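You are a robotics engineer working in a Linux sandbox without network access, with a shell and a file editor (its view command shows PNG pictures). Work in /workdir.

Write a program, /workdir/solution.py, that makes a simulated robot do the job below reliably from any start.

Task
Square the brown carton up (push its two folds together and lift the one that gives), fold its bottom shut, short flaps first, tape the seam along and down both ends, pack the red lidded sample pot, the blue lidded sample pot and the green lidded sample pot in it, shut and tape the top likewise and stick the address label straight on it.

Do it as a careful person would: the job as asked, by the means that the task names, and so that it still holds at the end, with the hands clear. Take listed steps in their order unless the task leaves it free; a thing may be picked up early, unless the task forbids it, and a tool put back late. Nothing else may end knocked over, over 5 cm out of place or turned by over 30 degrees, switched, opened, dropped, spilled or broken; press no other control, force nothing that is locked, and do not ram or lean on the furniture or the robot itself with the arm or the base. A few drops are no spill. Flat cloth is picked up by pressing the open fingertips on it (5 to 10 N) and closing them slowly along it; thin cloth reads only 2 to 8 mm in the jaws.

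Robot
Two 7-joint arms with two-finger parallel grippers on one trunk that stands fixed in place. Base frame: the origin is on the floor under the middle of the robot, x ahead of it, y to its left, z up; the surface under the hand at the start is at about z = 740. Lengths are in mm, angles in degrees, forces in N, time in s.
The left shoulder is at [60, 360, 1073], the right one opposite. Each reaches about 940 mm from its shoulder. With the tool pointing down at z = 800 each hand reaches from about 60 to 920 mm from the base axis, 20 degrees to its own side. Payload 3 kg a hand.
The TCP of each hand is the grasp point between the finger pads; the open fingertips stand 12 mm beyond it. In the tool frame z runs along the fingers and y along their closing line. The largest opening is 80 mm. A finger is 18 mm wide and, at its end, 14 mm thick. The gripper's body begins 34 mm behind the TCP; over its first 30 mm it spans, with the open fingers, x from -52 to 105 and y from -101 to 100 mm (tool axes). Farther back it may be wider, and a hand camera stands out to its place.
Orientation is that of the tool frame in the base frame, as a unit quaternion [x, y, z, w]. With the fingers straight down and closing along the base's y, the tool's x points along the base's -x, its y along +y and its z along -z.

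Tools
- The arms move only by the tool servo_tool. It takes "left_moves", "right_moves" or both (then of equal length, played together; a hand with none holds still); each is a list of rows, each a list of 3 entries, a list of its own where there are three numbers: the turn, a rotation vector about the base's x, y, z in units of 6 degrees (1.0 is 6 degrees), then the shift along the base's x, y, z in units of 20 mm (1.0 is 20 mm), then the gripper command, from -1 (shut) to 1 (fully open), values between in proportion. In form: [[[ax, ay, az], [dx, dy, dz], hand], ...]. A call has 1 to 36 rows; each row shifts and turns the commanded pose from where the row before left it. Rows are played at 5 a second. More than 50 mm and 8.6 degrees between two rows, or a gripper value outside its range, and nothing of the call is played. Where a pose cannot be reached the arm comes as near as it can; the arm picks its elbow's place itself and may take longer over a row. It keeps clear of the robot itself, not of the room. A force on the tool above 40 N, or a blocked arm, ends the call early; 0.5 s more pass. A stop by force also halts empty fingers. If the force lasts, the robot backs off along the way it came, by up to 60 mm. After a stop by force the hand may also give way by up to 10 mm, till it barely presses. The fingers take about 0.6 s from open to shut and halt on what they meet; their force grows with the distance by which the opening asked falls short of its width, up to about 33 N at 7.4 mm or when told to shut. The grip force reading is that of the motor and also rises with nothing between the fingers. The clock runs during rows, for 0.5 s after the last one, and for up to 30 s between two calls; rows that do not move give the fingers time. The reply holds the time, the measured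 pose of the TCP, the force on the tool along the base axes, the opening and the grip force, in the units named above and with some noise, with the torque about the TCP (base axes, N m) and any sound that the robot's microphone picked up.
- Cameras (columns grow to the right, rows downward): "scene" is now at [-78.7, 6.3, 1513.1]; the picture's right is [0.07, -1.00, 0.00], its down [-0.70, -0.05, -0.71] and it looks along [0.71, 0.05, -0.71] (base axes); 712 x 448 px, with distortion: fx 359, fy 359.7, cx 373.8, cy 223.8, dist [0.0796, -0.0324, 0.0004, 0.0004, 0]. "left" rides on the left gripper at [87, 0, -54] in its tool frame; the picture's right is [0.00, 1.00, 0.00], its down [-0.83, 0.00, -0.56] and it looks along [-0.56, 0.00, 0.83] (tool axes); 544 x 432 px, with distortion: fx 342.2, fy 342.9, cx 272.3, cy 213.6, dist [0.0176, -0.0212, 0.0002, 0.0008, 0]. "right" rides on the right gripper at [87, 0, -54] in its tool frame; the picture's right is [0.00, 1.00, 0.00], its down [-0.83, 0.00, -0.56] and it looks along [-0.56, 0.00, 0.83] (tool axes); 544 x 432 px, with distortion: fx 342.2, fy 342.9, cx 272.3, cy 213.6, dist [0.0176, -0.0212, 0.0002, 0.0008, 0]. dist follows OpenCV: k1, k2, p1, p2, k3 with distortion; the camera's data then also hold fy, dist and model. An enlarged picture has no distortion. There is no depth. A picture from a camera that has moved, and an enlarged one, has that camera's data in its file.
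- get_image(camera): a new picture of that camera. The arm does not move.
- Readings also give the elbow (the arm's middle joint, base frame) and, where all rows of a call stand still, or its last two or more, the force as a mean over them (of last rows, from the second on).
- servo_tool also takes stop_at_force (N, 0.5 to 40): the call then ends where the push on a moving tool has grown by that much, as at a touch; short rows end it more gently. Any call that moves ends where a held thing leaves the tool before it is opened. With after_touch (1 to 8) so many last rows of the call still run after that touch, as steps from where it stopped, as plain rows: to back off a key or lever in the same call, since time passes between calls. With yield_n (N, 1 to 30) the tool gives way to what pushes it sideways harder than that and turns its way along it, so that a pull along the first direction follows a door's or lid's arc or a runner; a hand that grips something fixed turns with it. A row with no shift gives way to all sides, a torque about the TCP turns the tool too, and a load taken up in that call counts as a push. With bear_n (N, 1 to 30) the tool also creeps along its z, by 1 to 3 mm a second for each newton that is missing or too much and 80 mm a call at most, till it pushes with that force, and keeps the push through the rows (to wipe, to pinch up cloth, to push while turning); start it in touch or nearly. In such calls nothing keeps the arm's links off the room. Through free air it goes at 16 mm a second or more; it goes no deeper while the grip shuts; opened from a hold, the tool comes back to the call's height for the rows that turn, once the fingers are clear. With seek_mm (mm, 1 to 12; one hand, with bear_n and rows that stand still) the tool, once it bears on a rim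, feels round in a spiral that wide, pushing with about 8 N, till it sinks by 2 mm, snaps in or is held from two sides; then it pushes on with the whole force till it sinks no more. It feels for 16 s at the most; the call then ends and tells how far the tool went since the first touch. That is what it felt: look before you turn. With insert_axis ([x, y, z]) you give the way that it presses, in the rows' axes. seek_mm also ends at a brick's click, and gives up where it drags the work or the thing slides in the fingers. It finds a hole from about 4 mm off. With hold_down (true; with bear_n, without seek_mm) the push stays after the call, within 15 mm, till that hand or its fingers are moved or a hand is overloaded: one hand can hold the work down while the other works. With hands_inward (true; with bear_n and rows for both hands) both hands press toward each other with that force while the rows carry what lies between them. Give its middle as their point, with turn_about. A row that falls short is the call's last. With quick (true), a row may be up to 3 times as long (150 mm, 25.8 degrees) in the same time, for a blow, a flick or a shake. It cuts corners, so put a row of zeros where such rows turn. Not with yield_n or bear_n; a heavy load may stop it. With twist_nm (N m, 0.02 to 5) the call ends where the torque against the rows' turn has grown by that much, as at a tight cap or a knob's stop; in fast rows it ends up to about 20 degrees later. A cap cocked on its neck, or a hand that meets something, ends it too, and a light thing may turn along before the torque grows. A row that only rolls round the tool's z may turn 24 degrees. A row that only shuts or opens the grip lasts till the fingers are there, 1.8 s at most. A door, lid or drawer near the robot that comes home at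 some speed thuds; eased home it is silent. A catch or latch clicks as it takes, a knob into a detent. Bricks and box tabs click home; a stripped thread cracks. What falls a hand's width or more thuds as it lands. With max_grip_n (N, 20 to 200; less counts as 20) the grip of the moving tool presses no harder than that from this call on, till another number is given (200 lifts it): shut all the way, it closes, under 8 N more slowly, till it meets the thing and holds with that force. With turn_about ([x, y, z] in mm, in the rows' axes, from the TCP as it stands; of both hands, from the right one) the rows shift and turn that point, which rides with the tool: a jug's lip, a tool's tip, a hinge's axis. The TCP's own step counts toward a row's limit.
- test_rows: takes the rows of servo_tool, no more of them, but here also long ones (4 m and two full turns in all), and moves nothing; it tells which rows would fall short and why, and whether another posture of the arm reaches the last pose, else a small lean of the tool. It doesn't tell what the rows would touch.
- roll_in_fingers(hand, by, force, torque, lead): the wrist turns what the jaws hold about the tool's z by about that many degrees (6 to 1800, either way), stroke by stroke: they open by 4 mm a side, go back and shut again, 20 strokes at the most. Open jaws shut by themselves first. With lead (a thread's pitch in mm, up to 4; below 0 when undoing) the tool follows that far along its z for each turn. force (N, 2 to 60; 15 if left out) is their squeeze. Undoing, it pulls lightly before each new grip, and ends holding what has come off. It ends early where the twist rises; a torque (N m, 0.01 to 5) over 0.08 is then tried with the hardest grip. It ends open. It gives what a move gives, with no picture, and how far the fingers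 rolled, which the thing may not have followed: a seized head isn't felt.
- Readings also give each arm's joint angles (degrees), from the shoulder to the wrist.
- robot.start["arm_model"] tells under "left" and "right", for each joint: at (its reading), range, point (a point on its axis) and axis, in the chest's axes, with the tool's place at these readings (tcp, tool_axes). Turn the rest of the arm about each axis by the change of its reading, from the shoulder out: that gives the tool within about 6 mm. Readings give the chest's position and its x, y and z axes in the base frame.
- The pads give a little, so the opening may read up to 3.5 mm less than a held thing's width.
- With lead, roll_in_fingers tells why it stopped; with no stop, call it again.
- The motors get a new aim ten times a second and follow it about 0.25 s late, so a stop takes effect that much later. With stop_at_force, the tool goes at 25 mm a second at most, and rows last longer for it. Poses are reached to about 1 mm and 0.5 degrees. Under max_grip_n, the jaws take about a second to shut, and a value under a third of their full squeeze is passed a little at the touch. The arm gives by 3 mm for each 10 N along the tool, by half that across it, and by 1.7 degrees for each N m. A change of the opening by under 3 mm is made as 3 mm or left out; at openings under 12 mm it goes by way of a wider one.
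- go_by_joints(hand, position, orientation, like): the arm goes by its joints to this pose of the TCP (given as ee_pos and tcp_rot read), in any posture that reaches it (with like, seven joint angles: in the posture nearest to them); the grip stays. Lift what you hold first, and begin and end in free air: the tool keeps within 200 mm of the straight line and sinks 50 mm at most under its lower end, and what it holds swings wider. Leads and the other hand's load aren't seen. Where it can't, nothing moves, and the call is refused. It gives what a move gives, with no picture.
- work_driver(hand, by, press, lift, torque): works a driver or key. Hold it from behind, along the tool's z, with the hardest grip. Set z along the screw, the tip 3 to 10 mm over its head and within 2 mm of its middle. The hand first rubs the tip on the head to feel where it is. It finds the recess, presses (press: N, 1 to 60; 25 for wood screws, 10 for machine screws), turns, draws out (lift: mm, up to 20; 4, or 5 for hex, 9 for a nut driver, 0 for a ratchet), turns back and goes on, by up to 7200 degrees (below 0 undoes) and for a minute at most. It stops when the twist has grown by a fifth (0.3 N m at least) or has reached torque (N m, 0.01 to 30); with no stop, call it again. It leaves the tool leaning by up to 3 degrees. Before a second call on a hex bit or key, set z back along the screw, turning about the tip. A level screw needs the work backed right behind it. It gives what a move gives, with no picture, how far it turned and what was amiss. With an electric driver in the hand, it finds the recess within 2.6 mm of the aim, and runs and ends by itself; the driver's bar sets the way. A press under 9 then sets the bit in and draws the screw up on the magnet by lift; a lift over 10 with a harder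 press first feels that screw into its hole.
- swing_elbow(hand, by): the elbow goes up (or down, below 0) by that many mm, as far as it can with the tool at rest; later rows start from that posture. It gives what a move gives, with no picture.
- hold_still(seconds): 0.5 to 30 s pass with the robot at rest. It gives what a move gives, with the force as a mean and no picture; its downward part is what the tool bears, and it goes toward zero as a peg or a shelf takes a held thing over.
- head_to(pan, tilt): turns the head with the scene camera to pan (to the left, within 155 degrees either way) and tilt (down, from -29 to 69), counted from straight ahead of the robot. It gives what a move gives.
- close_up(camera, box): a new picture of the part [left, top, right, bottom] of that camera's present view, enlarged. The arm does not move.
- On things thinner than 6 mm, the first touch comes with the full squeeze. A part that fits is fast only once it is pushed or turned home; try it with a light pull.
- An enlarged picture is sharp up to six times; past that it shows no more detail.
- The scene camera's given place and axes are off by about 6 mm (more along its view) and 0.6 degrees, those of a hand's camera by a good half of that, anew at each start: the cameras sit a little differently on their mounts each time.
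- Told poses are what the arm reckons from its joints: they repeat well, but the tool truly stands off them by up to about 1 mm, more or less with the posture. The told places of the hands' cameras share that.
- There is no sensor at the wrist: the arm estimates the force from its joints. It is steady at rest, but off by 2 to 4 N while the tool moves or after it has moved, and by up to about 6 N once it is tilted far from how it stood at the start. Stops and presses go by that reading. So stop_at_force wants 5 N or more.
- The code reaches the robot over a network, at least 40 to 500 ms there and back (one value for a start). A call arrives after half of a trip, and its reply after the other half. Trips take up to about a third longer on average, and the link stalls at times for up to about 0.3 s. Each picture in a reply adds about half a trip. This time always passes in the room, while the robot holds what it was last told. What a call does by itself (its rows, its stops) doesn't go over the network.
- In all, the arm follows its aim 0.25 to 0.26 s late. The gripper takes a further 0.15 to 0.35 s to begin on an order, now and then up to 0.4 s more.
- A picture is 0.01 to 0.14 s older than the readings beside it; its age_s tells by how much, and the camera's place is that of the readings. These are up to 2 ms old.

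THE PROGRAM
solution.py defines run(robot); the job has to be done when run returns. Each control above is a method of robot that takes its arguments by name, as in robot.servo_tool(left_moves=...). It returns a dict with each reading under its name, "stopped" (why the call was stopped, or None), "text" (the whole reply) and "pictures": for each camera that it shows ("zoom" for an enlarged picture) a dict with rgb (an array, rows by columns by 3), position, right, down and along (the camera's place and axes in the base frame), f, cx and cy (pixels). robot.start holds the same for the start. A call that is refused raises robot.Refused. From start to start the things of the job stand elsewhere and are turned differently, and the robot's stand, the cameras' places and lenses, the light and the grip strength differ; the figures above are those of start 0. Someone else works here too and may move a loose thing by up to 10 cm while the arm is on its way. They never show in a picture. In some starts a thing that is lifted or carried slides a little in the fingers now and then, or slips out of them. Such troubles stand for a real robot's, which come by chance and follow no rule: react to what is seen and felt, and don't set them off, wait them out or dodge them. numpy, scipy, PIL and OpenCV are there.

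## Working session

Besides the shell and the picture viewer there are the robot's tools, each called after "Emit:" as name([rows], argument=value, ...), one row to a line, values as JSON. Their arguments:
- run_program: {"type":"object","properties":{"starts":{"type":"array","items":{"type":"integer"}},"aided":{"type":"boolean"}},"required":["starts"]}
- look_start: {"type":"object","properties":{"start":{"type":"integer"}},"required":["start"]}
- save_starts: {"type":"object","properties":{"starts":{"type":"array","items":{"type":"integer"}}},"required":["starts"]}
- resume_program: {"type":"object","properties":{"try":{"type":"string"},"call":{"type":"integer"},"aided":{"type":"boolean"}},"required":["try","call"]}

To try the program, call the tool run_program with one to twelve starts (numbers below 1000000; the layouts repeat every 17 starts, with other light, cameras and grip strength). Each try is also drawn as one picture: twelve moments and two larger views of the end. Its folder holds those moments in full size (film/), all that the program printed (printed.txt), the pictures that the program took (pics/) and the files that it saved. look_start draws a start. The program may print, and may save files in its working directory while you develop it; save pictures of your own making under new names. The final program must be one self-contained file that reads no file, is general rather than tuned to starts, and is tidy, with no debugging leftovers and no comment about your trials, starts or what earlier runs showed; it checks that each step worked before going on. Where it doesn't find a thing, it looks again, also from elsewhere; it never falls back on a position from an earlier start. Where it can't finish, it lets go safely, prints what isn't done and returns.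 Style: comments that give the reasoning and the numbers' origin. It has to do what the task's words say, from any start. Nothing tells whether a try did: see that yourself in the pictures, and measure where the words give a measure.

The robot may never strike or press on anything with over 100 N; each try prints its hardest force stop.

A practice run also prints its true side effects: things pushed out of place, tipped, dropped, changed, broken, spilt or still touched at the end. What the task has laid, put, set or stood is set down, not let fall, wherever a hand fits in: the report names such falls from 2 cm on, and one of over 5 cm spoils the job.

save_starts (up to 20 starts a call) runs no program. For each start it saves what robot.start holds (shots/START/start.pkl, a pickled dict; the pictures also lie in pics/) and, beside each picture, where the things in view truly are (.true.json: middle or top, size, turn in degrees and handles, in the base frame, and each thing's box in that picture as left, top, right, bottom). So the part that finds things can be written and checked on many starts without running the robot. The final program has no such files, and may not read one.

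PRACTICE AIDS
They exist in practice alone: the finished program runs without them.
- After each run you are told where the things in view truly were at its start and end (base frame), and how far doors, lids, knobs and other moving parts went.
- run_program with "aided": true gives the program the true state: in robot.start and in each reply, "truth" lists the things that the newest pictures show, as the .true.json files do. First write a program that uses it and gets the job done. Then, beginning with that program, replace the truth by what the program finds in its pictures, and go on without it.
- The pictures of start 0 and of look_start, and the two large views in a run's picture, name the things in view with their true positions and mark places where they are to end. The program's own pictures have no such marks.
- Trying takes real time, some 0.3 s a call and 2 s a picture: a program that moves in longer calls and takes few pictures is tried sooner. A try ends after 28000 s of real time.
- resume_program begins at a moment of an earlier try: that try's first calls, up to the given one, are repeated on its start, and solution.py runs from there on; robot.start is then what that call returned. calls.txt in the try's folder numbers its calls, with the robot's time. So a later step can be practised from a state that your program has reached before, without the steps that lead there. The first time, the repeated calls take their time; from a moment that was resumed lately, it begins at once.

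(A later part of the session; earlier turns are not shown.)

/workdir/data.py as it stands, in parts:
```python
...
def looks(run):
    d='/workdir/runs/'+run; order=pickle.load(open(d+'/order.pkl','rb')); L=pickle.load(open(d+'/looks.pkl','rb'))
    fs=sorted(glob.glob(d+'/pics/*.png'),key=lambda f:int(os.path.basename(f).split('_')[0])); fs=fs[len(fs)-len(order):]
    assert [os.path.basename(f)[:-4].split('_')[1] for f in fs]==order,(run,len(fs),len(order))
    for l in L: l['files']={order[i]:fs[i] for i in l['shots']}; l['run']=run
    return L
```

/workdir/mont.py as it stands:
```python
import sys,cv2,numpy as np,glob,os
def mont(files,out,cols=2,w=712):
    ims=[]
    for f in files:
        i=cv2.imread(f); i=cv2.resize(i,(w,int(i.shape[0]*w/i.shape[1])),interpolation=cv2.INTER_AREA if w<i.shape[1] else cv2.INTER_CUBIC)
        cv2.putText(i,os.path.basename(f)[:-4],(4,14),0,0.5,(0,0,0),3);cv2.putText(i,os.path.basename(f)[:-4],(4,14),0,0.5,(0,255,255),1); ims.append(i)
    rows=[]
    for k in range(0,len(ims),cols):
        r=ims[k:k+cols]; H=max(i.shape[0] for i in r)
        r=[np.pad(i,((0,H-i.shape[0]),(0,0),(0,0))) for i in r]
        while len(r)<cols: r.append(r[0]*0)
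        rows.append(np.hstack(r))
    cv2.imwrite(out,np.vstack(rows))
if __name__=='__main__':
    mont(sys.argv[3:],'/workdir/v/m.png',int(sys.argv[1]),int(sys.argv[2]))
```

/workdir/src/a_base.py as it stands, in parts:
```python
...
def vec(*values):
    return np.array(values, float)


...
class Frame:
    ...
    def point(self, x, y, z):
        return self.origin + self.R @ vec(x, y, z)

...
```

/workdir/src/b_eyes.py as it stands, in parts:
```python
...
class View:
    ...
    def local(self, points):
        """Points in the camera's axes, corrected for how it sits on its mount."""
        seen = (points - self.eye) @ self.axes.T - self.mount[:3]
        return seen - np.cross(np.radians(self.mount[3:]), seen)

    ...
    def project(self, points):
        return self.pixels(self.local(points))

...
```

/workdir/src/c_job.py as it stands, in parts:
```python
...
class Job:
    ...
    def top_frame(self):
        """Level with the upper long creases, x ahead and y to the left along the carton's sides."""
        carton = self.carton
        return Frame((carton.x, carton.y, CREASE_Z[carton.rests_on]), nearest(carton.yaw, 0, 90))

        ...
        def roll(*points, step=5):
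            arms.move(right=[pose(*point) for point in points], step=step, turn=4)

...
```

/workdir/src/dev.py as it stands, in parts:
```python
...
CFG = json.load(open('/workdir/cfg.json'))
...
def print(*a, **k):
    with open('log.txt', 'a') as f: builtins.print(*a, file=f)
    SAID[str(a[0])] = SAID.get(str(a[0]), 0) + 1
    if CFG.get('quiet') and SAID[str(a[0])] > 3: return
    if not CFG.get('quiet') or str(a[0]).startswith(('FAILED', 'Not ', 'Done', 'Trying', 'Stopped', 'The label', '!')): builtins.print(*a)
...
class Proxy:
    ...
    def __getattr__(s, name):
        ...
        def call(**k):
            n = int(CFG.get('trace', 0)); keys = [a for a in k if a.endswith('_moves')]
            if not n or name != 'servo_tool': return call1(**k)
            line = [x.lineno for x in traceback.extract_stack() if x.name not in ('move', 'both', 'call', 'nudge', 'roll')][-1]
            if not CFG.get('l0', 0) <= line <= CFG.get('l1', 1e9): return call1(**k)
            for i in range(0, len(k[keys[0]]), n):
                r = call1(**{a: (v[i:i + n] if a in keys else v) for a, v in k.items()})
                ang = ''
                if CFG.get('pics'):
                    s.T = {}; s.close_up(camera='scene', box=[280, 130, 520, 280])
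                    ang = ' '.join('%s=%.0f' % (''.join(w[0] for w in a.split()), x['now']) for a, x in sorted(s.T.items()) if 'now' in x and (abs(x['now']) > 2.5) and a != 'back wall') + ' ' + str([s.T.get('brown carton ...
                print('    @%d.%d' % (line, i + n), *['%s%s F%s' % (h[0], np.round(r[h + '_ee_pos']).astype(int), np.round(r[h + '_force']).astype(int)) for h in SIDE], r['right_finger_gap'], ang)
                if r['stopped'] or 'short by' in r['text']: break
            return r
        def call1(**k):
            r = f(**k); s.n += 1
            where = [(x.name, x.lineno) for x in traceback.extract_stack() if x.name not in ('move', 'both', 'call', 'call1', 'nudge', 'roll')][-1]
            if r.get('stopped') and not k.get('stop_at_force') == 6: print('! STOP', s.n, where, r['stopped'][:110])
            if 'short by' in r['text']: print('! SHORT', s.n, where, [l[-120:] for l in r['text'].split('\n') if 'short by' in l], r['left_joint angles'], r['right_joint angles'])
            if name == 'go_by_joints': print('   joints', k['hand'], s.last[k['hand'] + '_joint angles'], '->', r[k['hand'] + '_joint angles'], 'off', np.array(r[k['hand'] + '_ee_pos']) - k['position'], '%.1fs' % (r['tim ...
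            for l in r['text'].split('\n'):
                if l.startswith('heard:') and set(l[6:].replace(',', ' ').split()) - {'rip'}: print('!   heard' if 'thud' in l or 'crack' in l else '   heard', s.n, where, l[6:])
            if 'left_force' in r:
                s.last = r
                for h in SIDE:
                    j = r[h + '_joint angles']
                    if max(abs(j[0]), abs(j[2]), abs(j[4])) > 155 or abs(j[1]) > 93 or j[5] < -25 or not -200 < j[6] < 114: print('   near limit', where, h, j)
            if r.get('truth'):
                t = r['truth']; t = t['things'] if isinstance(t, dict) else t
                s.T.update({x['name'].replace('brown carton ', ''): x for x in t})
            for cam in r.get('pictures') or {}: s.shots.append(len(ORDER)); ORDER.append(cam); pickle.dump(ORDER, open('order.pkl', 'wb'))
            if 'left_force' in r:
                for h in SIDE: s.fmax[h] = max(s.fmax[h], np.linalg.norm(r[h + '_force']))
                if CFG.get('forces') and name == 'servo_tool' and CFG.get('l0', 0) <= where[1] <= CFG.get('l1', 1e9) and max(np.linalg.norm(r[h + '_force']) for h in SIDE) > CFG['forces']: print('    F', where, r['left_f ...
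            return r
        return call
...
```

```bash
cd /workdir && python3 - <<'P'
s=open('src/dev.py').read()
s=s.replace("""            return r
        return call
def true_carton""","""                if CFG.get('shots') and name == 'servo_tool' and CFG.get('l0', 0) <= where[1] <= CFG.get('l1', 1e9):
                    c = JOB[0].eyes.scene.project(JOB[0].top_frame().point(CFG.get('sx', -110), 0, -10)); w = CFG['shots']
                    s.T = {}; s.close_up(camera='scene', box=[int(c[0] - w), int(c[1] - w * .75), int(c[0] + w), int(c[1] + w * .75)])
                    g = s.T.get('red tape gun')
                    if g: print('      gun', JOB[0].top_frame().local(vec(*g['centre'])), JOB[0].top_frame().local(vec(*g['handles'][0])), {k: v for k, v in g.items() if k not in ('centre', 'handles', 'name', 'box', 'size')})
            return r
        return call
def true_carton""")
open('src/dev.py','w').write(s)
P
./mk forces=1 shots=55 l0=1381 l1=1387 stop=6 from 68:10 5
```

```text
resume 068_start10 call 88
```

Emit:
resume_program(try="068_start10", call=88, aided=true)

```text
start 10: the program ran to its end; ended at 293 s after 71 calls; force stops 0; side effects: none; picture: runs/072_start10/film.png
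truly, at the start (base frame, mm): brown carton middle [675.0, 57.0, 742.0], turned -92.0 degrees; red lidded sample pot middle [587.0, -212.0, 770.0], turned -92.0 degrees; brown carton inside top [626.0, 59.0, 813.0], turned -92.0 degrees; blue lidded sample pot middle [667.0, -215.0, 770.0], turned -92.0 degrees; green lidded sample pot middle [746.0, -218.0, 770.0], turned -92.0 degrees; address label middle [757.0, 294.0, 823.0], turned -97.0 degrees; brown carton left bottom flap middle [589.0, 90.0, 748.0], turned to 0.0 degrees (shut 90.0, open 0.0); brown carton front bottom flap middle [584.0, 60.0, 742.0], turned to 0.0 degrees (shut 90.0, open 0.0); brown carton left wall middle [676.0, 87.0, 748.0], turned to 2.0 degrees (shut 90.0, open 0.0); brown carton right bottom flap middle [583.0, -110.0, 744.0], turned to -0.0 degrees (shut 90.0, open 0.0); brown carton back bottom flap middle [580.0, -80.0, 751.0], turned to 0.0 degrees (shut 90.0, open 0.0); red tape gun middle [700.0, -341.0, 777.0], turned -2.0 degrees; brown carton left top flap middle [764.0, 85.0, 748.0], turned to 0.0 degrees (shut 90.0, open 0.0); sample board middle [708.0, -302.0, 744.0], turned -92.0 degrees; brown carton right wall middle [671.0, -113.0, 744.0], turned to 2.0 degrees (shut 90.0, open 0.0); brown carton back wall middle [672.0, -83.0, 751.0], turned to 178.0 degrees (shut 90.0, open 0.0)
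truly, at the end (base frame, mm): brown carton middle [599.0, -70.0, 866.0], turned -2.0 degrees; red lidded sample pot middle [587.0, -212.0, 770.0], turned -93.0 degrees; brown carton inside top [602.0, 2.0, 916.0], turned -2.0 degrees; blue lidded sample pot middle [666.0, -216.0, 770.0], turned -93.0 degrees; green lidded sample pot middle [746.0, -219.0, 770.0], turned -93.0 degrees; address label middle [757.0, 294.0, 823.0], turned -97.0 degrees; brown carton front bottom flap middle [601.0, -34.0, 922.0], turned to 90.1 degrees (shut 90.0, open 0.0); brown carton back bottom flap middle [610.0, 38.0, 922.0], turned to 90.3 degrees (shut 90.0, open 0.0); brown carton left bottom flap middle [539.0, 3.0, 918.0], turned to 90.7 degrees (shut 90.0, open 0.0); brown carton back wall middle [611.0, 74.0, 866.0], turned to 92.8 degrees (shut 90.0, open 0.0); brown carton right bottom flap middle [671.0, 1.0, 918.0], turned to 90.4 degrees (shut 90.0, open 0.0); brown carton left wall middle [503.0, 6.0, 866.0], turned to 87.2 degrees (shut 90.0, open 0.0); brown carton front top flap middle [599.0, -69.0, 775.0], turned to 0.2 degrees (shut 90.0, open 0.0); brown carton left top flap middle [503.0, 6.0, 779.0], turned to 0.0 degrees (shut 90.0, open 0.0); brown carton back top flap middle [611.0, 73.0, 775.0], turned to 1.7 degrees (shut 90.0, open 0.0)
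truly, parts that move: brown carton left bottom flap turns from 90 (shut) to 0 (open) degrees: 0 at the start, 0 to 90.8 on the way, 90.7 at the end; brown carton front bottom flap turns from 90 (shut) to 0 (open) degrees: 0 at the start, -0.3 to 90.4 on the way, 90.1 at the end; brown carton left wall turns from 90 (shut) to 0 (open) degrees: 2 at the start, 2 to 87.5 on the way, 87.2 at the end; brown carton right bottom flap turns from 90 (shut) to 0 (open) degrees: -0 at the start, -0 to 90.5 on the way, 90.4 at the end; brown carton back bottom flap turns from 90 (shut) to 0 (open) degrees: 0 at the start, 0 to 90.4 on the way, 90.3 at the end; brown carton left top flap turns from 90 (shut) to 0 (open) degrees: 0 at the start, 0 to 0 on the way, 0 at the end; brown carton right wall turns from 90 (shut) to 0 (open) degrees: 2 at the start, 2 to 87.5 on the way, 87.2 at the end; brown carton back wall turns from 90 (shut) to 0 (open) degrees: 178 at the start, 92.5 to 178 on the way, 92.8 at the end
] err [ 0.4 0. -0.3 -0.6 -0.5 -0.7 -0.3 -0.3] q 0.44
   look hold_seam flaps [604.5 1. -1.9 87.2 90. 90. 90. 90. ] err [-0.5 -0.6 0.5 -0.4 -0.4 -0.7 -0.3 -0.3] q 0.52
   joints right [32.6, -9.9, -28.2, 127.1, -4.8, 61.4, 7.5] -> [2.8, -8.5, 0.6, 127.1, 0.0, 61.2, 3.3] off [-0.7 -0.7  0. ] 1.7s 
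   find approach tape gun [ 604.5 -354.6 -2.7] err [-0.5 0.4 -0.7] q 0.83 best 0.74
   still tape gun [ 607.3 -354.7 -2.5] err [ 2.3 0.3 -0.5] q 0.80 d 2.9
    gun lifted [-1.2 -0.   0.3] y 0 22.1 FL [-4.2 -0.2 15. ] [599.0, -70.0, 866.0]
    gun aside [-0.7 -0.4  0.6] y -0 21.8 FL [-4.8 -0.1 15.4] [599.0, -70.0, 866.0]
   in hand held [-0.7 -1. 0.6] q 0.52
   heard 128 ('tape', 1374)  snap, rip
    gun mid [-1.5  0.1  0.6] y 0 22.1 FL [-2.9 -0.1 16.8] [599.0, -70.0, 866.0]
    F ('tape', 1381) [-3.4, 1.0, 16.2] [0.2, -0.2, -1.4] 22.1 [ 536.    8. 1112.] ['heard: rip, rip, rip, rip']
      gun [-51.6   2.3 152. ] [-67.6   2.8 246. ] {'yaw': -168.0, 'tilt': 90, 'foot_top_z': [920.0, 1229.0]}
    F ('tape', 1382) [-3.3, 1.0, 16.0] [0.6, -1.5, -4.2] 21.8 [ 379.   12. 1061.] []
      gun [-187.7    1.8  126. ] [-265.7    2.2  179. ] {'yaw': -2.0, 'tilt': 90, 'foot_top_z': [896.0, 1200.0]}
    F ('tape', 1382) [-2.8, 0.8, 15.8] [0.1, -0.4, -4.9] 21.8 [ 367.   13. 1054.] []
      gun [-198.7    2.4  121. ] [-280.7    2.7  169. ] {'yaw': -2.0, 'tilt': 90, 'foot_top_z': [897.0, 1190.0]}
    F ('tape', 1383) [-3.0, 1.0, 16.1] [-5.1, 0.1, -5.2] 22.1 [ 372.   13. 1047.] []
      gun [-193.7    2.6  115. ] [-276.7    1.9  161. ] {'yaw': -2.0, 'tilt': 90, 'foot_top_z': [892.0, 1183.0]}
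    F ('tape', 1384) [-2.6, 0.7, 15.8] [-3.2, -0.4, -4.8] 22.1 [ 374.   13. 1029.] []
      gun [-191.7    2.7   96. ] [-273.7    2.   143. ] {'yaw': -2.0, 'tilt': 90, 'foot_top_z': [871.0, 1165.0]}
    F ('tape', 1385) [-2.6, 0.8, 15.6] [-3.1, 0.3, -5.8] 22.4 [ 375.   13. 1011.] []
      gun [-189.7    1.7   78. ] [-271.7    2.   126. ] {'yaw': -2.0, 'tilt': 90, 'foot_top_z': [852.0, 1147.0]}
    F ('tape', 1386) [-3.2, 1.0, 16.0] [0.3, -1.2, -7.9] 21.8 [ 499.    9. 1151.] []
      gun [-88.6   2.1 192. ] [-105.6    2.5  285. ] {'yaw': -41.0, 'tilt': 90, 'foot_top_z': [960.0, 1267.0]}
    gun end [-2.  -0.6  0.2] y 0 21.8 FL [-3.2  1.  16. ] [599.0, -69.0, 866.0]
   heard 149 ('return_gun', 1339)  snap
   look seal flaps [604.9 1.5 -2.1 86.7 90. 90. 90. 90. ] err [-0.1 -0.5 0.1 -0.7 -0.4 -0.7 -0.3 -0.1] q 0.36
   fmax 18 8 ['rip', 'snap', 'rip', 'rip', 'rip', 'rip', 'rip', 'rip', 'rip', 'snap']
```

```bash
cd /workdir && ls runs/072_start10/pics/*zoom.png; python3 mont.py 4 440 $(ls runs/072_start10/pics/*zoom.png | tail -8)
```

```text
runs/072_start10/pics/110_zoom.png
runs/072_start10/pics/120_zoom.png
runs/072_start10/pics/131_zoom.png
runs/072_start10/pics/148_zoom.png
runs/072_start10/pics/163_zoom.png
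runs/072_start10/pics/166_zoom.png
runs/072_start10/pics/168_zoom.png
runs/072_start10/pics/170_zoom.png
runs/072_start10/pics/172_zoom.png
runs/072_start10/pics/174_zoom.png
runs/072_start10/pics/176_zoom.png
runs/072_start10/pics/189_zoom.png
```

View /workdir/v/m.png

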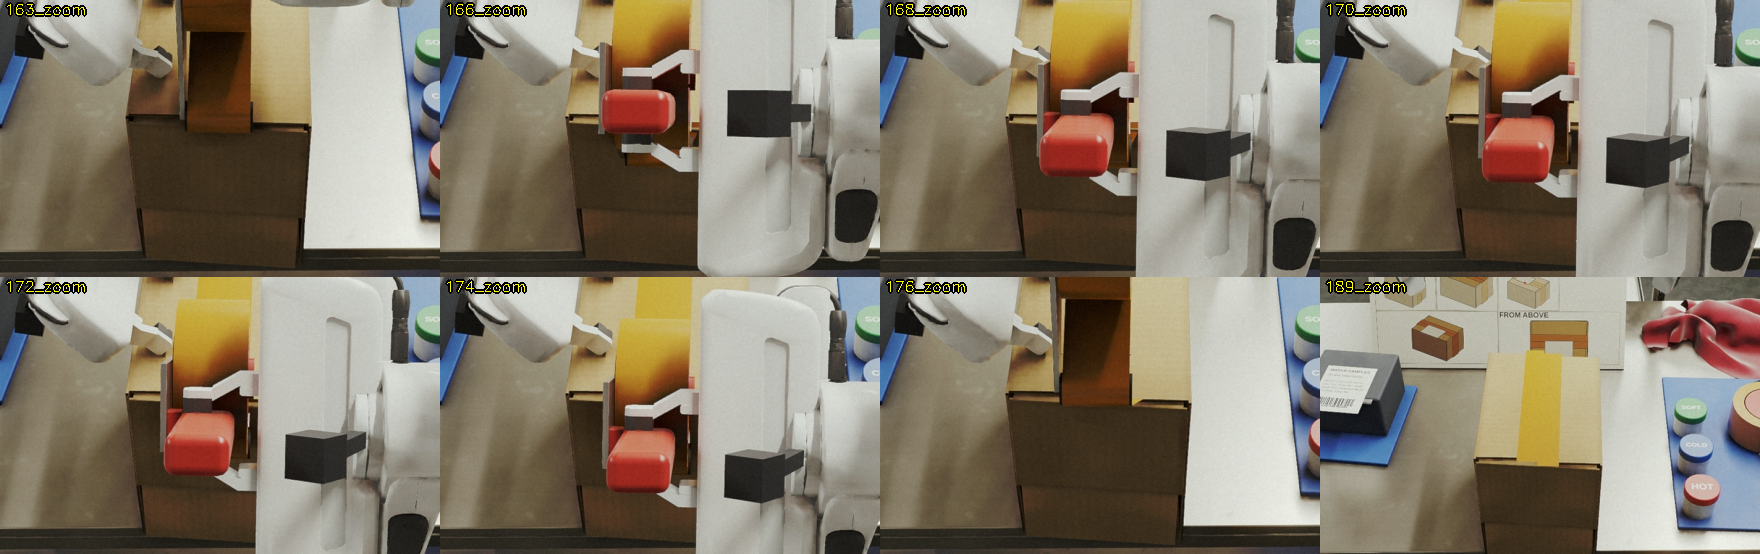

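```bash
cd /workdir && for r in 065_start7 066_start7 067_start7; do echo == $r; grep -A22 "gun mid" runs/$r/log.txt | cut -c1-170 | head -16; grep -n "roll((" runs/$r/solution.py | tail -7; done; grep -h "fmax.*rip" runs/06[138]*/log.txt | sed "s/'rip', /r/g; s/'snap'/S/g"
```

```text
== 065_start7
    gun mid [ 1.2 -0.1  0.7] y -0 22.0 FL [ 0.3 -0.2 14.8] [598.0, -15.0, 866.0]
    F ('tape', 1371) [-3.6, -0.7, 16.8] [4.1, 0.0, -4.8] 22.0 [ 545.   68. 1111.] ['heard: rip, rip, rip, rip, rip']
    F ('tape', 1372) [-2.9, -1.2, 16.6] [3.6, 0.0, -2.2] 22.0 [ 387.   88. 1061.] []
    F ('tape', 1372) [-3.0, -0.9, 16.5] [1.3, -0.5, -3.2] 22.0 [ 376.   89. 1054.] []
    F ('tape', 1373) [-2.8, -1.6, 16.4] [-2.8, 0.3, -2.3] 22.0 [ 380.   89. 1047.] ['heard: rip']
    F ('tape', 1374) [-1.7, -2.2, 16.4] [-2.1, 2.3, -1.9] 22.0 [ 383.   88. 1029.] ['heard: rip']
    F ('tape', 1375) [-1.8, -2.1, 16.4] [-1.5, 1.3, -3.8] 22.2 [ 384.   88. 1004.] ['heard: rip']
   heard 142 ('tape', 1376)  snap
    F ('tape', 1376) [-2.0, -1.4, 16.5] [1.3, 0.9, -5.2] 22.0 [ 506.   73. 1152.] ['heard: snap']
    gun end [ 0.  -0.2  0.7] y 0 22.0 FL [-2.  -1.4 16.5] [598.0, -16.0, 866.0]
   joints left [-110.3, 22.8, 113.7, 126.1, -23.2, 65.4, 15.2] -> [12.4, -8.8, -14.1, 127.0, -2.6, 61.4, -0.4] off [-0.2 -0.4  0.6] 4.7s 
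   look seal flaps [610. 54.9 -7.3 87.1 90. 90. 90. 90. ] err [-0.7 -0.1 0. -0.2 -0.2 -0.9 -0.3 -0.1] q 0.43
   fmax 18 10 ['rip', 'rip', 'rip', 'rip', 'rip', 'rip', 'rip', 'rip', 'rip', 'rip', 'snap']
1368:        roll((85, 9.5, -15), (30, 9.5, -10))
1371:        roll((-50, 9.5, 0), (-90, 9.5, 0), (-100, 11, 0))
1372:        roll((-112, 13, 0), (-122, 6, 20), (-124, -10, 50))
1373:        roll((-113, -12, 52))
1374:        roll((-110, -30, 52))
1375:        roll((-109, -56, 52))
1376:        roll((-130, -50, 35), (-150, -10, 20), (-140, 50, 0), step=10)
== 066_start7
    gun mid [ 0.5 -1.2  3.6] y 0 22.0 FL [ 0.7 -0.9 14.6] [598.0, -15.0, 866.0]
    F ('tape', 1374) [-2.9, 1.3, 19.4] [3.3, 0.1, -3.8] 22.0 [ 545.   68. 1112.] ['heard: rip, rip, rip, rip']
    F ('tape', 1375) [-2.6, 0.9, 19.4] [3.8, 0.5, -2.6] 22.0 [ 388.   87. 1062.] []
    F ('tape', 1375) [-2.1, 0.4, 19.3] [3.2, -1.2, -2.5] 22.0 [ 374.   89. 1053.] []
    F ('tape', 1376) [-2.1, 0.5, 19.4] [-1.4, -0.7, -2.8] 22.0 [ 380.   88. 1047.] []
    F ('tape', 1377) [-1.4, 0.5, 19.0] [-2.2, 2.6, -1.8] 22.0 [ 382.   88. 1029.] ['heard: rip']
    F ('tape', 1378) [-1.5, 0.8, 19.2] [-1.9, 1.5, -3.5] 22.0 [ 383.   88. 1003.] ['heard: rip']
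   heard 141 ('tape', 1379)  snap
    F ('tape', 1379) [-2.0, 1.2, 19.6] [1.7, 0.5, -4.4] 22.0 [ 506.   72. 1152.] ['heard: snap']
    gun end [ 0.2 -1.6  3.8] y -0 22.0 FL [-2.   1.2 19.6] [598.0, -16.0, 866.0]
   joints left [-109.6, 23.3, 113.2, 126.0, -23.7, 65.5, 15.9] -> [12.3, -8.5, -14.0, 126.7, -2.4, 61.9, -0.5] off [0.2 0.1 0. ] 4.6s 
   look seal flaps [610. 54.9 -7.6 86.9 90. 90. 90. 90. ] err [-0.7 -0. -0.1 -0.6 -0.2 -0.9 -0.3 -0.3] q 0.42
   fmax 20 11 ['rip', 'rip', 'rip', 'rip', 'rip', 'rip', 'rip', 'rip', 'rip', 'rip', 'rip', 'rip', 'snap']
1371:        roll((85, 9.5, -15), (30, 9.5, -10))
1374:        roll((-50, 9.5, 0), (-90, 9.5, 0), (-100, 11, 0))
1375:        roll((-112, 13, 0), (-122, 6, 20), (-124, -10, 50))
1376:        roll((-113, -12, 52))
1377:        roll((-110, -30, 52))
1378:        roll((-109, -56, 52))
1379:        roll((-130, -50, 35), (-150, -10, 20), (-140, 50, 0), step=10)
== 067_start7
1371:        roll((85, 9.5, -15), (30, 9.5, -10))
1374:        roll((-50, 9.5, 0), (-90, 9.5, 0), (-100, 11, 0))
1375:        roll((-112, 13, 0), (-122, 6, 20), (-124, -10, 50))
1376:        roll((-113, -12, 52))
1377:        roll((-110, -30, 52))
1378:        roll((-109, -56, 52))
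1379:        roll((-130, -50, 35), (-150, -10, 20), (-140, 50, 0), step=10)
   fmax 15 10 [rrrrrrrrrrrS]
   fmax 17 14 [rS, rrrrrrrrrrrS, rS]
   fmax 18 10 [rrrrrrrrrrS]
   fmax 24 18 [rrrrrrrrrrrS, rS]
   fmax 17 10 [rrrrrrrrrrrrrS]
   fmax 20 12 [rrrrrrrrrrrS, rS]
   fmax 22 8 [rrrrrrrrrrrrS]
   fmax 20 13 [rrrrrrrrrrrrS, rS]
   fmax 14 10 [rrrrrrrrrrrS]
   fmax 18 16 [rrrrrrrrrrrS]
   fmax 25 15 [rS, rrrrrrrrrrrS, rS]
   fmax 16 12 [rrrrrrrrrrrrS]
   fmax 20 15 [rS, rS, rrrrrrrrrrrS, rS]
   fmax 20 10 [rrrrrrrrrrrrS]
   fmax 22 9 [rS, rS, rrrrrrrrrrrrS, rS]
   fmax 17 9 [rrrrrrrrrrrS]
```

```bash
cd /workdir && python3 - <<'P'
import cv2,numpy as np,glob
from mont import mont
fs=[]
for r in ('067_start7','069_start10','071_start10','072_start10'):
    p=sorted(glob.glob('runs/%s/pics/*.png'%r),key=lambda f:int(f.split('/')[-1].split('_')[0]))
    for cam in ('left','right','zoom'):
        f=[x for x in p if cam in x][-1]
        im=cv2.imread(f); h,w=im.shape[:2]
        im=im[int(h*.1):int(h*.8),int(w*.2):int(w*.8)]
        im=np.uint8(255*(im/255.)**0.7)
        o='v/%s_%s.png'%(r[:3],cam); cv2.imwrite(o,im); fs.append(o)
mont(fs,'v/m.png',6,320)
P
```

```text
(no output)
```

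View /workdir/v/m.png

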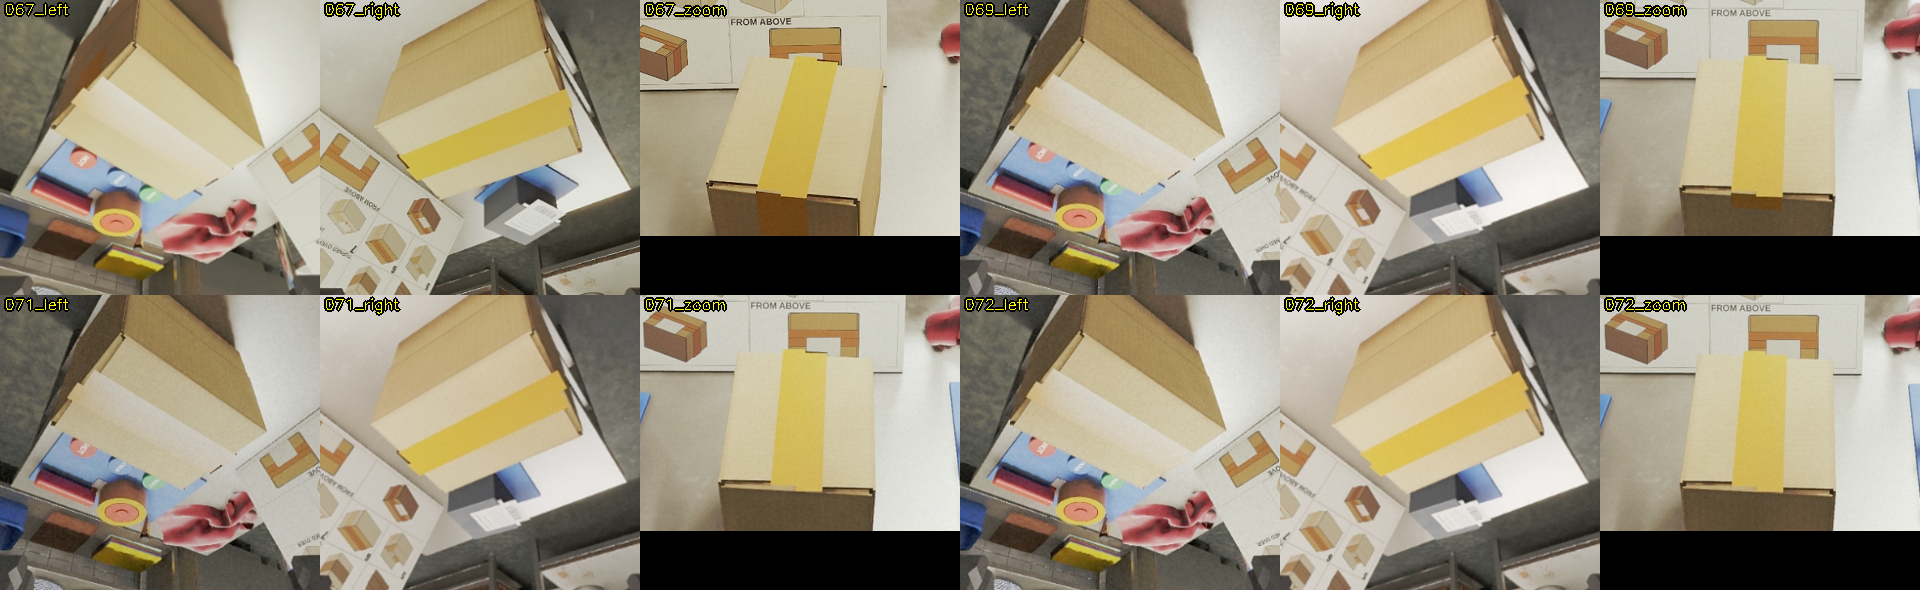

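```bash
cd /workdir && cat data.py | head -40; python3 - <<'P'
from data import *
L=looks('072_start10')
for l in L: print(l['kind'],l['who'],l['files'])
P
grep -h "near limit" runs/07[12]*/log.txt | head
```

```text
import pickle,glob,os,json,cv2,numpy as np
def loadpic(f):
    p={k:(np.array(v) if isinstance(v,list) else v) for k,v in json.load(open(f[:-4]+'.json')).items()}
    p['rgb']=cv2.imread(f)[...,::-1].copy(); p['file']=f; return p
def looks(run):
    d='/workdir/runs/'+run; order=pickle.load(open(d+'/order.pkl','rb')); L=pickle.load(open(d+'/looks.pkl','rb'))
    fs=sorted(glob.glob(d+'/pics/*.png'),key=lambda f:int(os.path.basename(f).split('_')[0])); fs=fs[len(fs)-len(order):]
    assert [os.path.basename(f)[:-4].split('_')[1] for f in fs]==order,(run,len(fs),len(order))
    for l in L: l['files']={order[i]:fs[i] for i in l['shots']}; l['run']=run
    return L
look ['seal', 'hold_seam', 'look'] {'left': '/workdir/runs/072_start10/pics/118_left.png', 'scene': '/workdir/runs/072_start10/pics/119_scene.png', 'zoom': '/workdir/runs/072_start10/pics/120_zoom.png'}
look ['seal', 'hold_seam', 'look'] {'left': '/workdir/runs/072_start10/pics/122_left.png'}
look ['seal', 'hold_seam', 'look'] {'right': '/workdir/runs/072_start10/pics/130_right.png', 'zoom': '/workdir/runs/072_start10/pics/131_zoom.png'}
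look ['seal', 'hold_seam', 'look'] {'right': '/workdir/runs/072_start10/pics/133_right.png'}
approach ['tape', 'pick', 'approach'] {'right': '/workdir/runs/072_start10/pics/138_right.png'}
approach ['tape', 'pick', 'approach'] {'right': '/workdir/runs/072_start10/pics/140_right.png'}
gun lifted ['seal', 'tape', 'snap'] {'right': '/workdir/runs/072_start10/pics/145_right.png'}
gun aside ['seal', 'tape', 'snap'] {'right': '/workdir/runs/072_start10/pics/147_right.png'}
tape ['attempt', 'seal', 'tape'] {'zoom': '/workdir/runs/072_start10/pics/148_zoom.png'}
gun mid ['seal', 'tape', 'snap'] {'right': '/workdir/runs/072_start10/pics/157_right.png', 'zoom': '/workdir/runs/072_start10/pics/176_zoom.png'}
gun end ['seal', 'tape', 'snap'] {'right': '/workdir/runs/072_start10/pics/177_right.png'}
look ['attempt', 'seal', 'look'] {'left': '/workdir/runs/072_start10/pics/187_left.png', 'right': '/workdir/runs/072_start10/pics/188_right.png', 'zoom': '/workdir/runs/072_start10/pics/189_zoom.png'}
```

```bash
cd /workdir && python3 - <<'P'
import cv2,numpy as np
from mont import mont
fs=[]
for f in ('138_right','148_zoom','157_right','177_right'):
    im=cv2.imread('runs/072_start10/pics/%s.png'%f); im=np.uint8(255*(im/255.)**0.7); cv2.imwrite('v/%s.png'%f,im); fs.append('v/%s.png'%f)
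mont(fs,'v/m.png',2,760)
P
```

```text
(no output)
```

View /workdir/v/m.png

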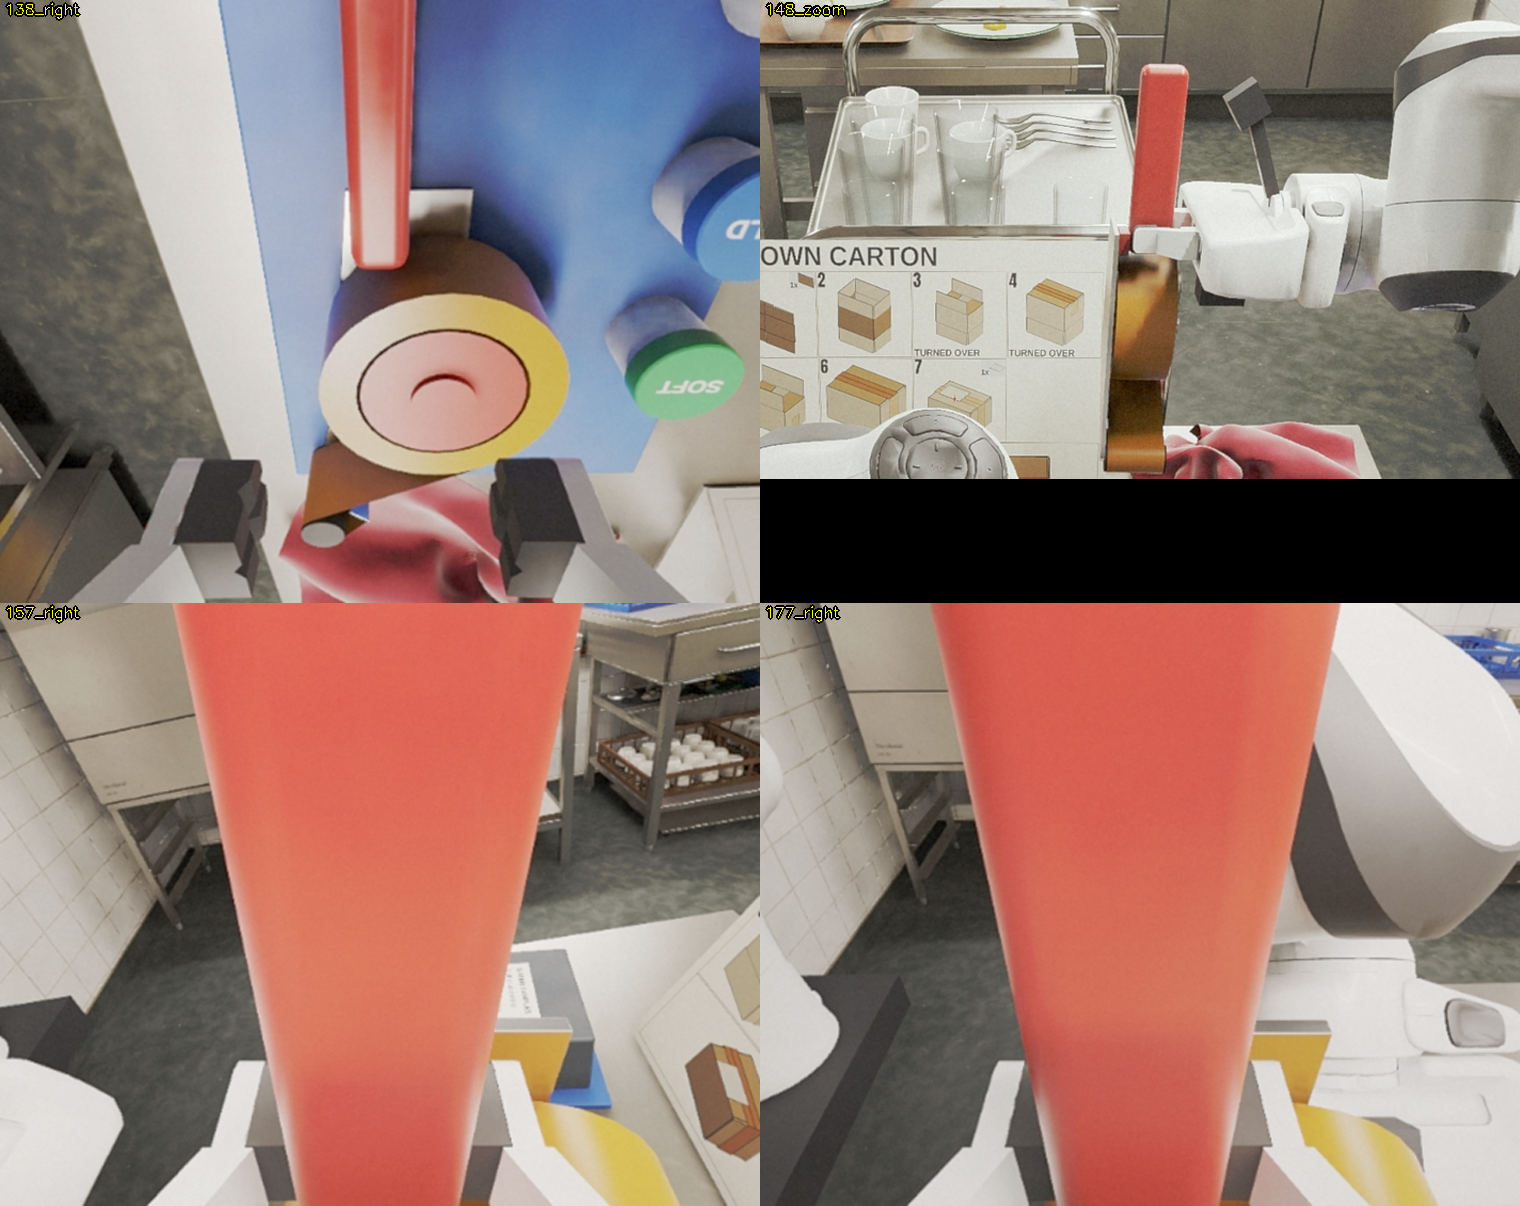

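```bash
cd /workdir && python3 - <<'P'
s=open('src/c_job.py').read()
s=s.replace("""        roll((-112, 13, 0), (-122, 6, 20), (-124, -10, 50))
        roll((-113, -12, 52))
        roll((-110, -30, 52))
        roll((-109, -48, 52))
""","""        roll((-112, 13, 0), (-122, 6, 20), (-124, -10, 62))
        roll((-113, -12, 64))
        roll((-110, -30, 64))
        roll((-109, -48, 64))
""").replace("roll((-130, -50, 35), (-150, -10, 20), (-140, 50, 0), step=10)","roll((-130, -50, 50), (-150, -10, 20), (-140, 50, 0), step=10)")
open('src/c_job.py','w').write(s)
s=open('src/dev.py').read()
s=s.replace("[l for l in r['text'].split('\\n') if l.startswith('heard')])","[l for l in r['text'].split('\\n') if l.startswith('heard')], r['right_wrist_torque'], r['right_joint angles'] if CFG.get('joints') else '')")
open('src/dev.py','w').write(s)
P
./mk joints forces=1 l0=1364 l1=1387 stop=6 from 68:10 5
```

```text
resume 068_start10 call 88
```

Emit:
resume_program(try="068_start10", call=88, aided=true)

```text
start 10: the program ran to its end; ended at 295 s after 64 calls; force stops 0; side effects: none; picture: runs/073_start10/film.png
truly, at the start (base frame, mm): brown carton middle [675.0, 57.0, 742.0], turned -92.0 degrees; red lidded sample pot middle [587.0, -212.0, 770.0], turned -92.0 degrees; brown carton inside top [626.0, 59.0, 813.0], turned -92.0 degrees; blue lidded sample pot middle [667.0, -215.0, 770.0], turned -92.0 degrees; green lidded sample pot middle [746.0, -218.0, 770.0], turned -92.0 degrees; address label middle [757.0, 294.0, 823.0], turned -97.0 degrees; brown carton left bottom flap middle [589.0, 90.0, 748.0], turned to 0.0 degrees (shut 90.0, open 0.0); brown carton front bottom flap middle [584.0, 60.0, 742.0], turned to 0.0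 degrees (shut 90.0, open 0.0); brown carton left wall middle [676.0, 87.0, 748.0], turned to 2.0 degrees (shut 90.0, open 0.0); brown carton right bottom flap middle [583.0, -110.0, 744.0], turned to -0.0 degrees (shut 90.0, open 0.0); brown carton back bottom flap middle [580.0, -80.0, 751.0], turned to 0.0 degrees (shut 90.0, open 0.0); red tape gun middle [700.0, -341.0, 777.0], turned -2.0 degrees; brown carton left top flap middle [764.0, 85.0, 748.0], turned to 0.0 degrees (shut 90.0, open 0.0); sample board middle [708.0, -302.0, 744.0], turned -92.0 degrees; brown carton right wall middle [671.0, -113.0, 744.0], turned to 2.0 degrees (shut 90.0, open 0.0); brown carton back wall middle [672.0, -83.0, 751.0], turned to 178.0 degrees (shut 90.0, open 0.0)
truly, at the end (base frame, mm): brown carton middle [600.0, -69.0, 866.0], turned -2.0 degrees; red lidded sample pot middle [587.0, -212.0, 770.0], turned -93.0 degrees; brown carton inside top [603.0, 3.0, 916.0], turned -2.0 degrees; blue lidded sample pot middle [667.0, -215.0, 770.0], turned -93.0 degrees; green lidded sample pot middle [746.0, -219.0, 770.0], turned -92.0 degrees; address label middle [757.0, 294.0, 823.0], turned -97.0 degrees; brown carton front bottom flap middle [601.0, -33.0, 922.0], turned to 90.3 degrees (shut 90.0, open 0.0); brown carton back bottom flap middle [611.0, 39.0, 922.0], turned to 90.3 degrees (shut 90.0, open 0.0); brown carton left bottom flap middle [540.0, 4.0, 918.0], turned to 90.7 degrees (shut 90.0, open 0.0); brown carton back wall middle [613.0, 74.0, 866.0], turned to 92.8 degrees (shut 90.0, open 0.0); brown carton right bottom flap middle [672.0, 2.0, 918.0], turned to 90.4 degrees (shut 90.0, open 0.0); brown carton left wall middle [504.0, 7.0, 866.0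], turned to 87.2 degrees (shut 90.0, open 0.0); brown carton right wall middle [708.0, -1.0, 866.0], turned to 87.2 degrees (shut 90.0, open 0.0); brown carton front top flap middle [600.0, -69.0, 775.0], turned to 0.3 degrees (shut 90.0, open 0.0); brown carton left top flap middle [504.0, 7.0, 779.0], turned to 0.0 degrees (shut 90.0, open 0.0); brown carton back top flap middle [613.0, 73.0, 775.0], turned to 1.8 degrees (shut 90.0, open 0.0)
truly, parts that move: brown carton left bottom flap turns from 90 (shut) to 0 (open) degrees: 0 at the start, 0 to 90.8 on the way, 90.7 at the end; brown carton front bottom flap turns from 90 (shut) to 0 (open) degrees: 0 at the start, -0.3 to 90.4 on the way, 90.3 at the end; brown carton left wall turns from 90 (shut) to 0 (open) degrees: 2 at the start, 2 to 87.5 on the way, 87.2 at the end; brown carton right bottom flap turns from 90 (shut) to 0 (open) degrees: -0 at the start, -0 to 90.5 on the way, 90.4 at the end; brown carton back bottom flap turns from 90 (shut) to 0 (open) degrees: 0 at the start, 0 to 90.4 on the way, 90.3 at the end; brown carton left top flap turns from 90 (shut) to 0 (open) degrees: 0 at the start, 0 to 0 on the way, 0 at the end; brown carton right wall turns from 90 (shut) to 0 (open) degrees: 2 at the start, 2 to 87.5 on the way, 87.2 at the end; brown carton back wall turns from 90 (shut) to 0 (open) degrees: 178 at the start, 92.5 to 178 on the way, 92.8 at the end
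7
    gun lifted [-0.  -0.4  0.2] y 0 22.1 FL [-4.3 -0.3 14.9] [599.0, -69.0, 866.0]
    gun aside [ 0.1 -0.1  0.5] y 0 21.8 FL [-5.  -0.6 14.9] [599.0, -69.0, 866.0]
   in hand held [ 0.7 -1.6 0.5] q 0.53
    F ('tape', 1365) [-3.9, -0.5, 16.9] [0.1, -1.6, -7.1] 21.8 [ 808.   -4. 1039.] [] [0.42, -0.12, 0.02] [2.6, 55.0, 18.0, 64.7, 84.2, 69.1, 75.8]
    F ('tape', 1366) [-4.8, -0.1, 16.8] [5.2, -0.5, -6.5] 22.4 [ 790.   -4. 1039.] ['heard: rip'] [0.41, -0.72, 0.23] [1.3, 50.9, 19.0, 71.9, 85.6, 68.5, 71.2]
    F ('tape', 1367) [-5.5, 0.2, 17.6] [3.9, 0.7, -7.7] 22.4 [ 789.   -4. 1077.] ['heard: rip'] [0.36, -0.66, 0.03] [1.1, 47.7, 19.4, 72.2, 85.1, 68.3, 74.5]
    F ('tape', 1374) [-3.5, -0.5, 16.4] [2.4, 0.2, -0.2] 21.8 [ 757.   -1. 1097.] ['heard: rip'] [0.46, 0.39, 0.22] [-0.6, 40.3, 21.0, 82.0, 87.5, 67.7, 73.7]
    F ('tape', 1378) [-4.3, 0.1, 17.1] [1.5, -0.9, 1.9] 22.1 [ 698.    2. 1103.] ['heard: rip, rip'] [0.31, 0.36, 0.23] [-1.6, 29.6, 21.4, 97.3, 93.0, 68.0, 63.0]
    gun mid [ 0.1 -0.3  0.4] y 1 22.1 FL [-4.3  0.1 17.1] [599.0, -69.0, 866.0]
    F ('tape', 1381) [-6.0, 1.0, 17.2] [-1.1, -1.0, 1.4] 22.1 [ 538.    8. 1111.] ['heard: rip, rip, rip, rip'] [0.19, 0.55, 0.27] [-3.2, 4.9, 25.6, 129.1, 105.6, 70.7, 44.4]
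    F ('tape', 1382) [-6.0, 1.0, 17.5] [0.5, 0.2, -5.6] 21.8 [ 382.   15. 1055.] [] [0.25, 0.23, 0.22] [2.1, -11.4, 30.2, 154.5, 120.6, 74.0, -13.8]
    F ('tape', 1382) [-5.6, 1.0, 17.3] [1.1, -0.2, -7.8] 21.8 [ 342.   17. 1026.] [] [0.59, 0.12, 0.21] [3.9, -11.6, 32.6, 160.2, 127.0, 76.2, -34.5]
    F ('tape', 1383) [-4.8, 0.6, 17.1] [-5.2, 0.5, -5.2] 22.1 [ 347.   17. 1018.] ['heard: rip'] [0.28, 0.51, 0.07] [3.1, -8.8, 32.5, 159.1, 126.0, 76.4, -37.4]
    F ('tape', 1384) [-3.4, 0.0, 16.6] [-3.9, 0.2, -5.7] 22.4 [ 351.   17. 1001.] [] [0.16, 0.73, 0.13] [2.4, -4.2, 32.3, 158.1, 125.2, 76.5, -41.1]
    F ('tape', 1385) [-3.5, 0.2, 16.7] [-5.5, 0.5, -4.3] 22.4 [351.  17. 982.] ['heard: rip'] [0.23, 0.62, 0.23] [2.0, 0.2, 32.0, 157.3, 124.3, 76.8, -44.7]
   heard 140 ('tape', 1386)  snap
    F ('tape', 1386) [-3.3, 0.8, 16.7] [-1.7, -0.6, -6.7] 21.8 [ 499.   11. 1150.] ['heard: snap'] [0.36, 0.2, -0.15] [-0.3, -5.4, 24.2, 135.0, 108.9, 71.3, 47.4]
    gun end [-0.7 -0.4  0.1] y 0 21.8 FL [-3.3  0.8 16.7] [600.0, -69.0, 866.0]
   look seal flaps [606. 2.3 -2.4 86.8 90. 90. 90. 90. ] err [-0.3 -0.3 -0. -0.4 -0.4 -0.7 -0.3 -0.3] q 0.36
   fmax 19 9 ['rip', 'rip', 'rip', 'rip', 'rip', 'rip', 'rip', 'rip', 'rip', 'rip', 'rip', 'snap']
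```

```bash
cd /workdir && for r in 057_start2 063_start2 067_start7 068_start0; do echo == $r; grep -n -B1 -A8 "roll((126, 10" runs/$r/solution.py | grep "roll\|for "; done; grep -h "heard.*snap" runs/05[0-9]*/log.txt runs/06[0-8]*/log.txt | awk '{$2="";print}' | sort | uniq -c | sort -rn | head -30; python3 -c "
import pickle;s=pickle.load(open('/workdir/shots/0/start.pkl','rb'));print([j['range'] for j in s['arm_model']['right']['joints']] if 'joints' in s['arm_model']['right'] else s['arm_model']['right'])"
```

```text
== 057_start2
622:        roll((126, 10, -15), (126, -55, -15), step=20)
623-        roll((118, -55, -15))
624-        roll((110, -55, -15), step=3)
625-        roll((110, -35, -15))
626-        roll((110, -8, -15))
627-        roll((110, 2, -15), (108, 8, -15), (102, 12, -15), (95, 11, -15))
628-        roll((85, 9.5, -15), (30, 9.5, -10))
630-        roll((-50, 9.5, 0), (-90, 9.5, 0), (-100, 11, 0))
== 063_start2
1354:        roll((126, 10, -15), (126, -55, -15), step=20)
1355-        roll((118, -55, -15))
1356-        roll((110, -55, -15), step=3)
1357-        roll((110, -35, -15))
1358-        roll((110, -8, -15))
1359-        roll((110, 2, -15), (108, 8, -15), (102, 12, -15), (95, 11, -15))
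1360-        roll((85, 9.5, -15), (30, 9.5, -10))
== 067_start7
1362-        for x in (106, 102, 98):
1363:            roll((126, 10, -15), (126, -55, -15), step=20)
1364-            roll((x, -55, -15), step=4)
1365-            roll((x, -35, -15))
1366-            roll((x, -8, -15))
1370-        roll((x + 1, 2, -15), (x, 8, -15), (x - 4, 12, -15), (93, 11, -15))
1371-        roll((85, 9.5, -15), (30, 9.5, -10))
== 068_start0
1363-        for x in (106, 102, 98):
1364:            roll((126, 10, -15), (126, -55, -15), step=20)
1365-            roll((x, -55, -15), step=4)
1366-            roll((x, -8, -15))
1370-        roll((x + 1, 2, -15), (x, 7, -15), (x - 4, 10, -15), (93, 9.5, -15), (85, 8.5, -15), (30, 8.5, -10))
      5 heard  ('tape', 1378) snap
      3 heard  ('tape', 1366) snap, rip, rip
      2 heard  ('tape', 1379) snap
      2 heard  ('tape', 1377) rip, snap, rip
      2 heard  ('tape', 1376) snap
      2 heard  ('tape', 1365) rip, snap, rip
      1 heard  ('tape', 1375) rip, snap, rip
      1 heard  ('hold_side', 1307) snap
      1 F  1379) [-2.0, 1.2, 19.6] [1.7, 0.5, -4.4] 22.0 [ 506. 72. 1152.] ['heard: snap']
      1 F  1376) [-2.0, -1.4, 16.5] [1.3, 0.9, -5.2] 22.0 [ 506. 73. 1152.] ['heard: snap']
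      1 !  296 ('hold_side', 1307) snap, thud, thud, thud
      1 !  173 ('hold_side', 1307) snap, thud
      1 !  128 ('hold_side', 1307) snap, thud
      1 !  128 ('hold_side', 1307) rip, snap, thud
{'at': [1.08, 1.19, 0.95, 119.5, -0.01, 59.24, 1.95], 'range': [[-164.0, 164.0], [-99.0, 99.0], [-164.0, 164.0], [6.0, 174.0], [-164.0, 164.0], [-33.0, 179.0], [-209.0, 119.0]], 'point': [[60.0, -360.0, 0.0], [60.0, -360.0, 0.0], [66.6, -359.9, 315.9], [149.0, -357.0, 314.2], [521.1, -343.7, 189.2], [521.1, -343.7, 189.2], [609.2, -340.6, 82.3]], 'axis': [[0.0, 0.0, 1.0], [-0.0188, 0.9998, 0.0], [0.0208, 0.0004, 0.9998], [-0.0355, 0.9994, 0.0003], [0.8594, 0.0307, -0.5104], [-0.0356, 0.9994, 0.0002], [0.0011, 0.0002, -1.0]], 'slides': [False, False, False, False, False, False, False], 'tcp': [609.3, -340.5, -17.7], 'tool_axes': [[-1.0, -0.0016, -0.0011], [-0.0016, 1.0, 0.0002], [0.0011, 0.0002, -1.0]]}
```

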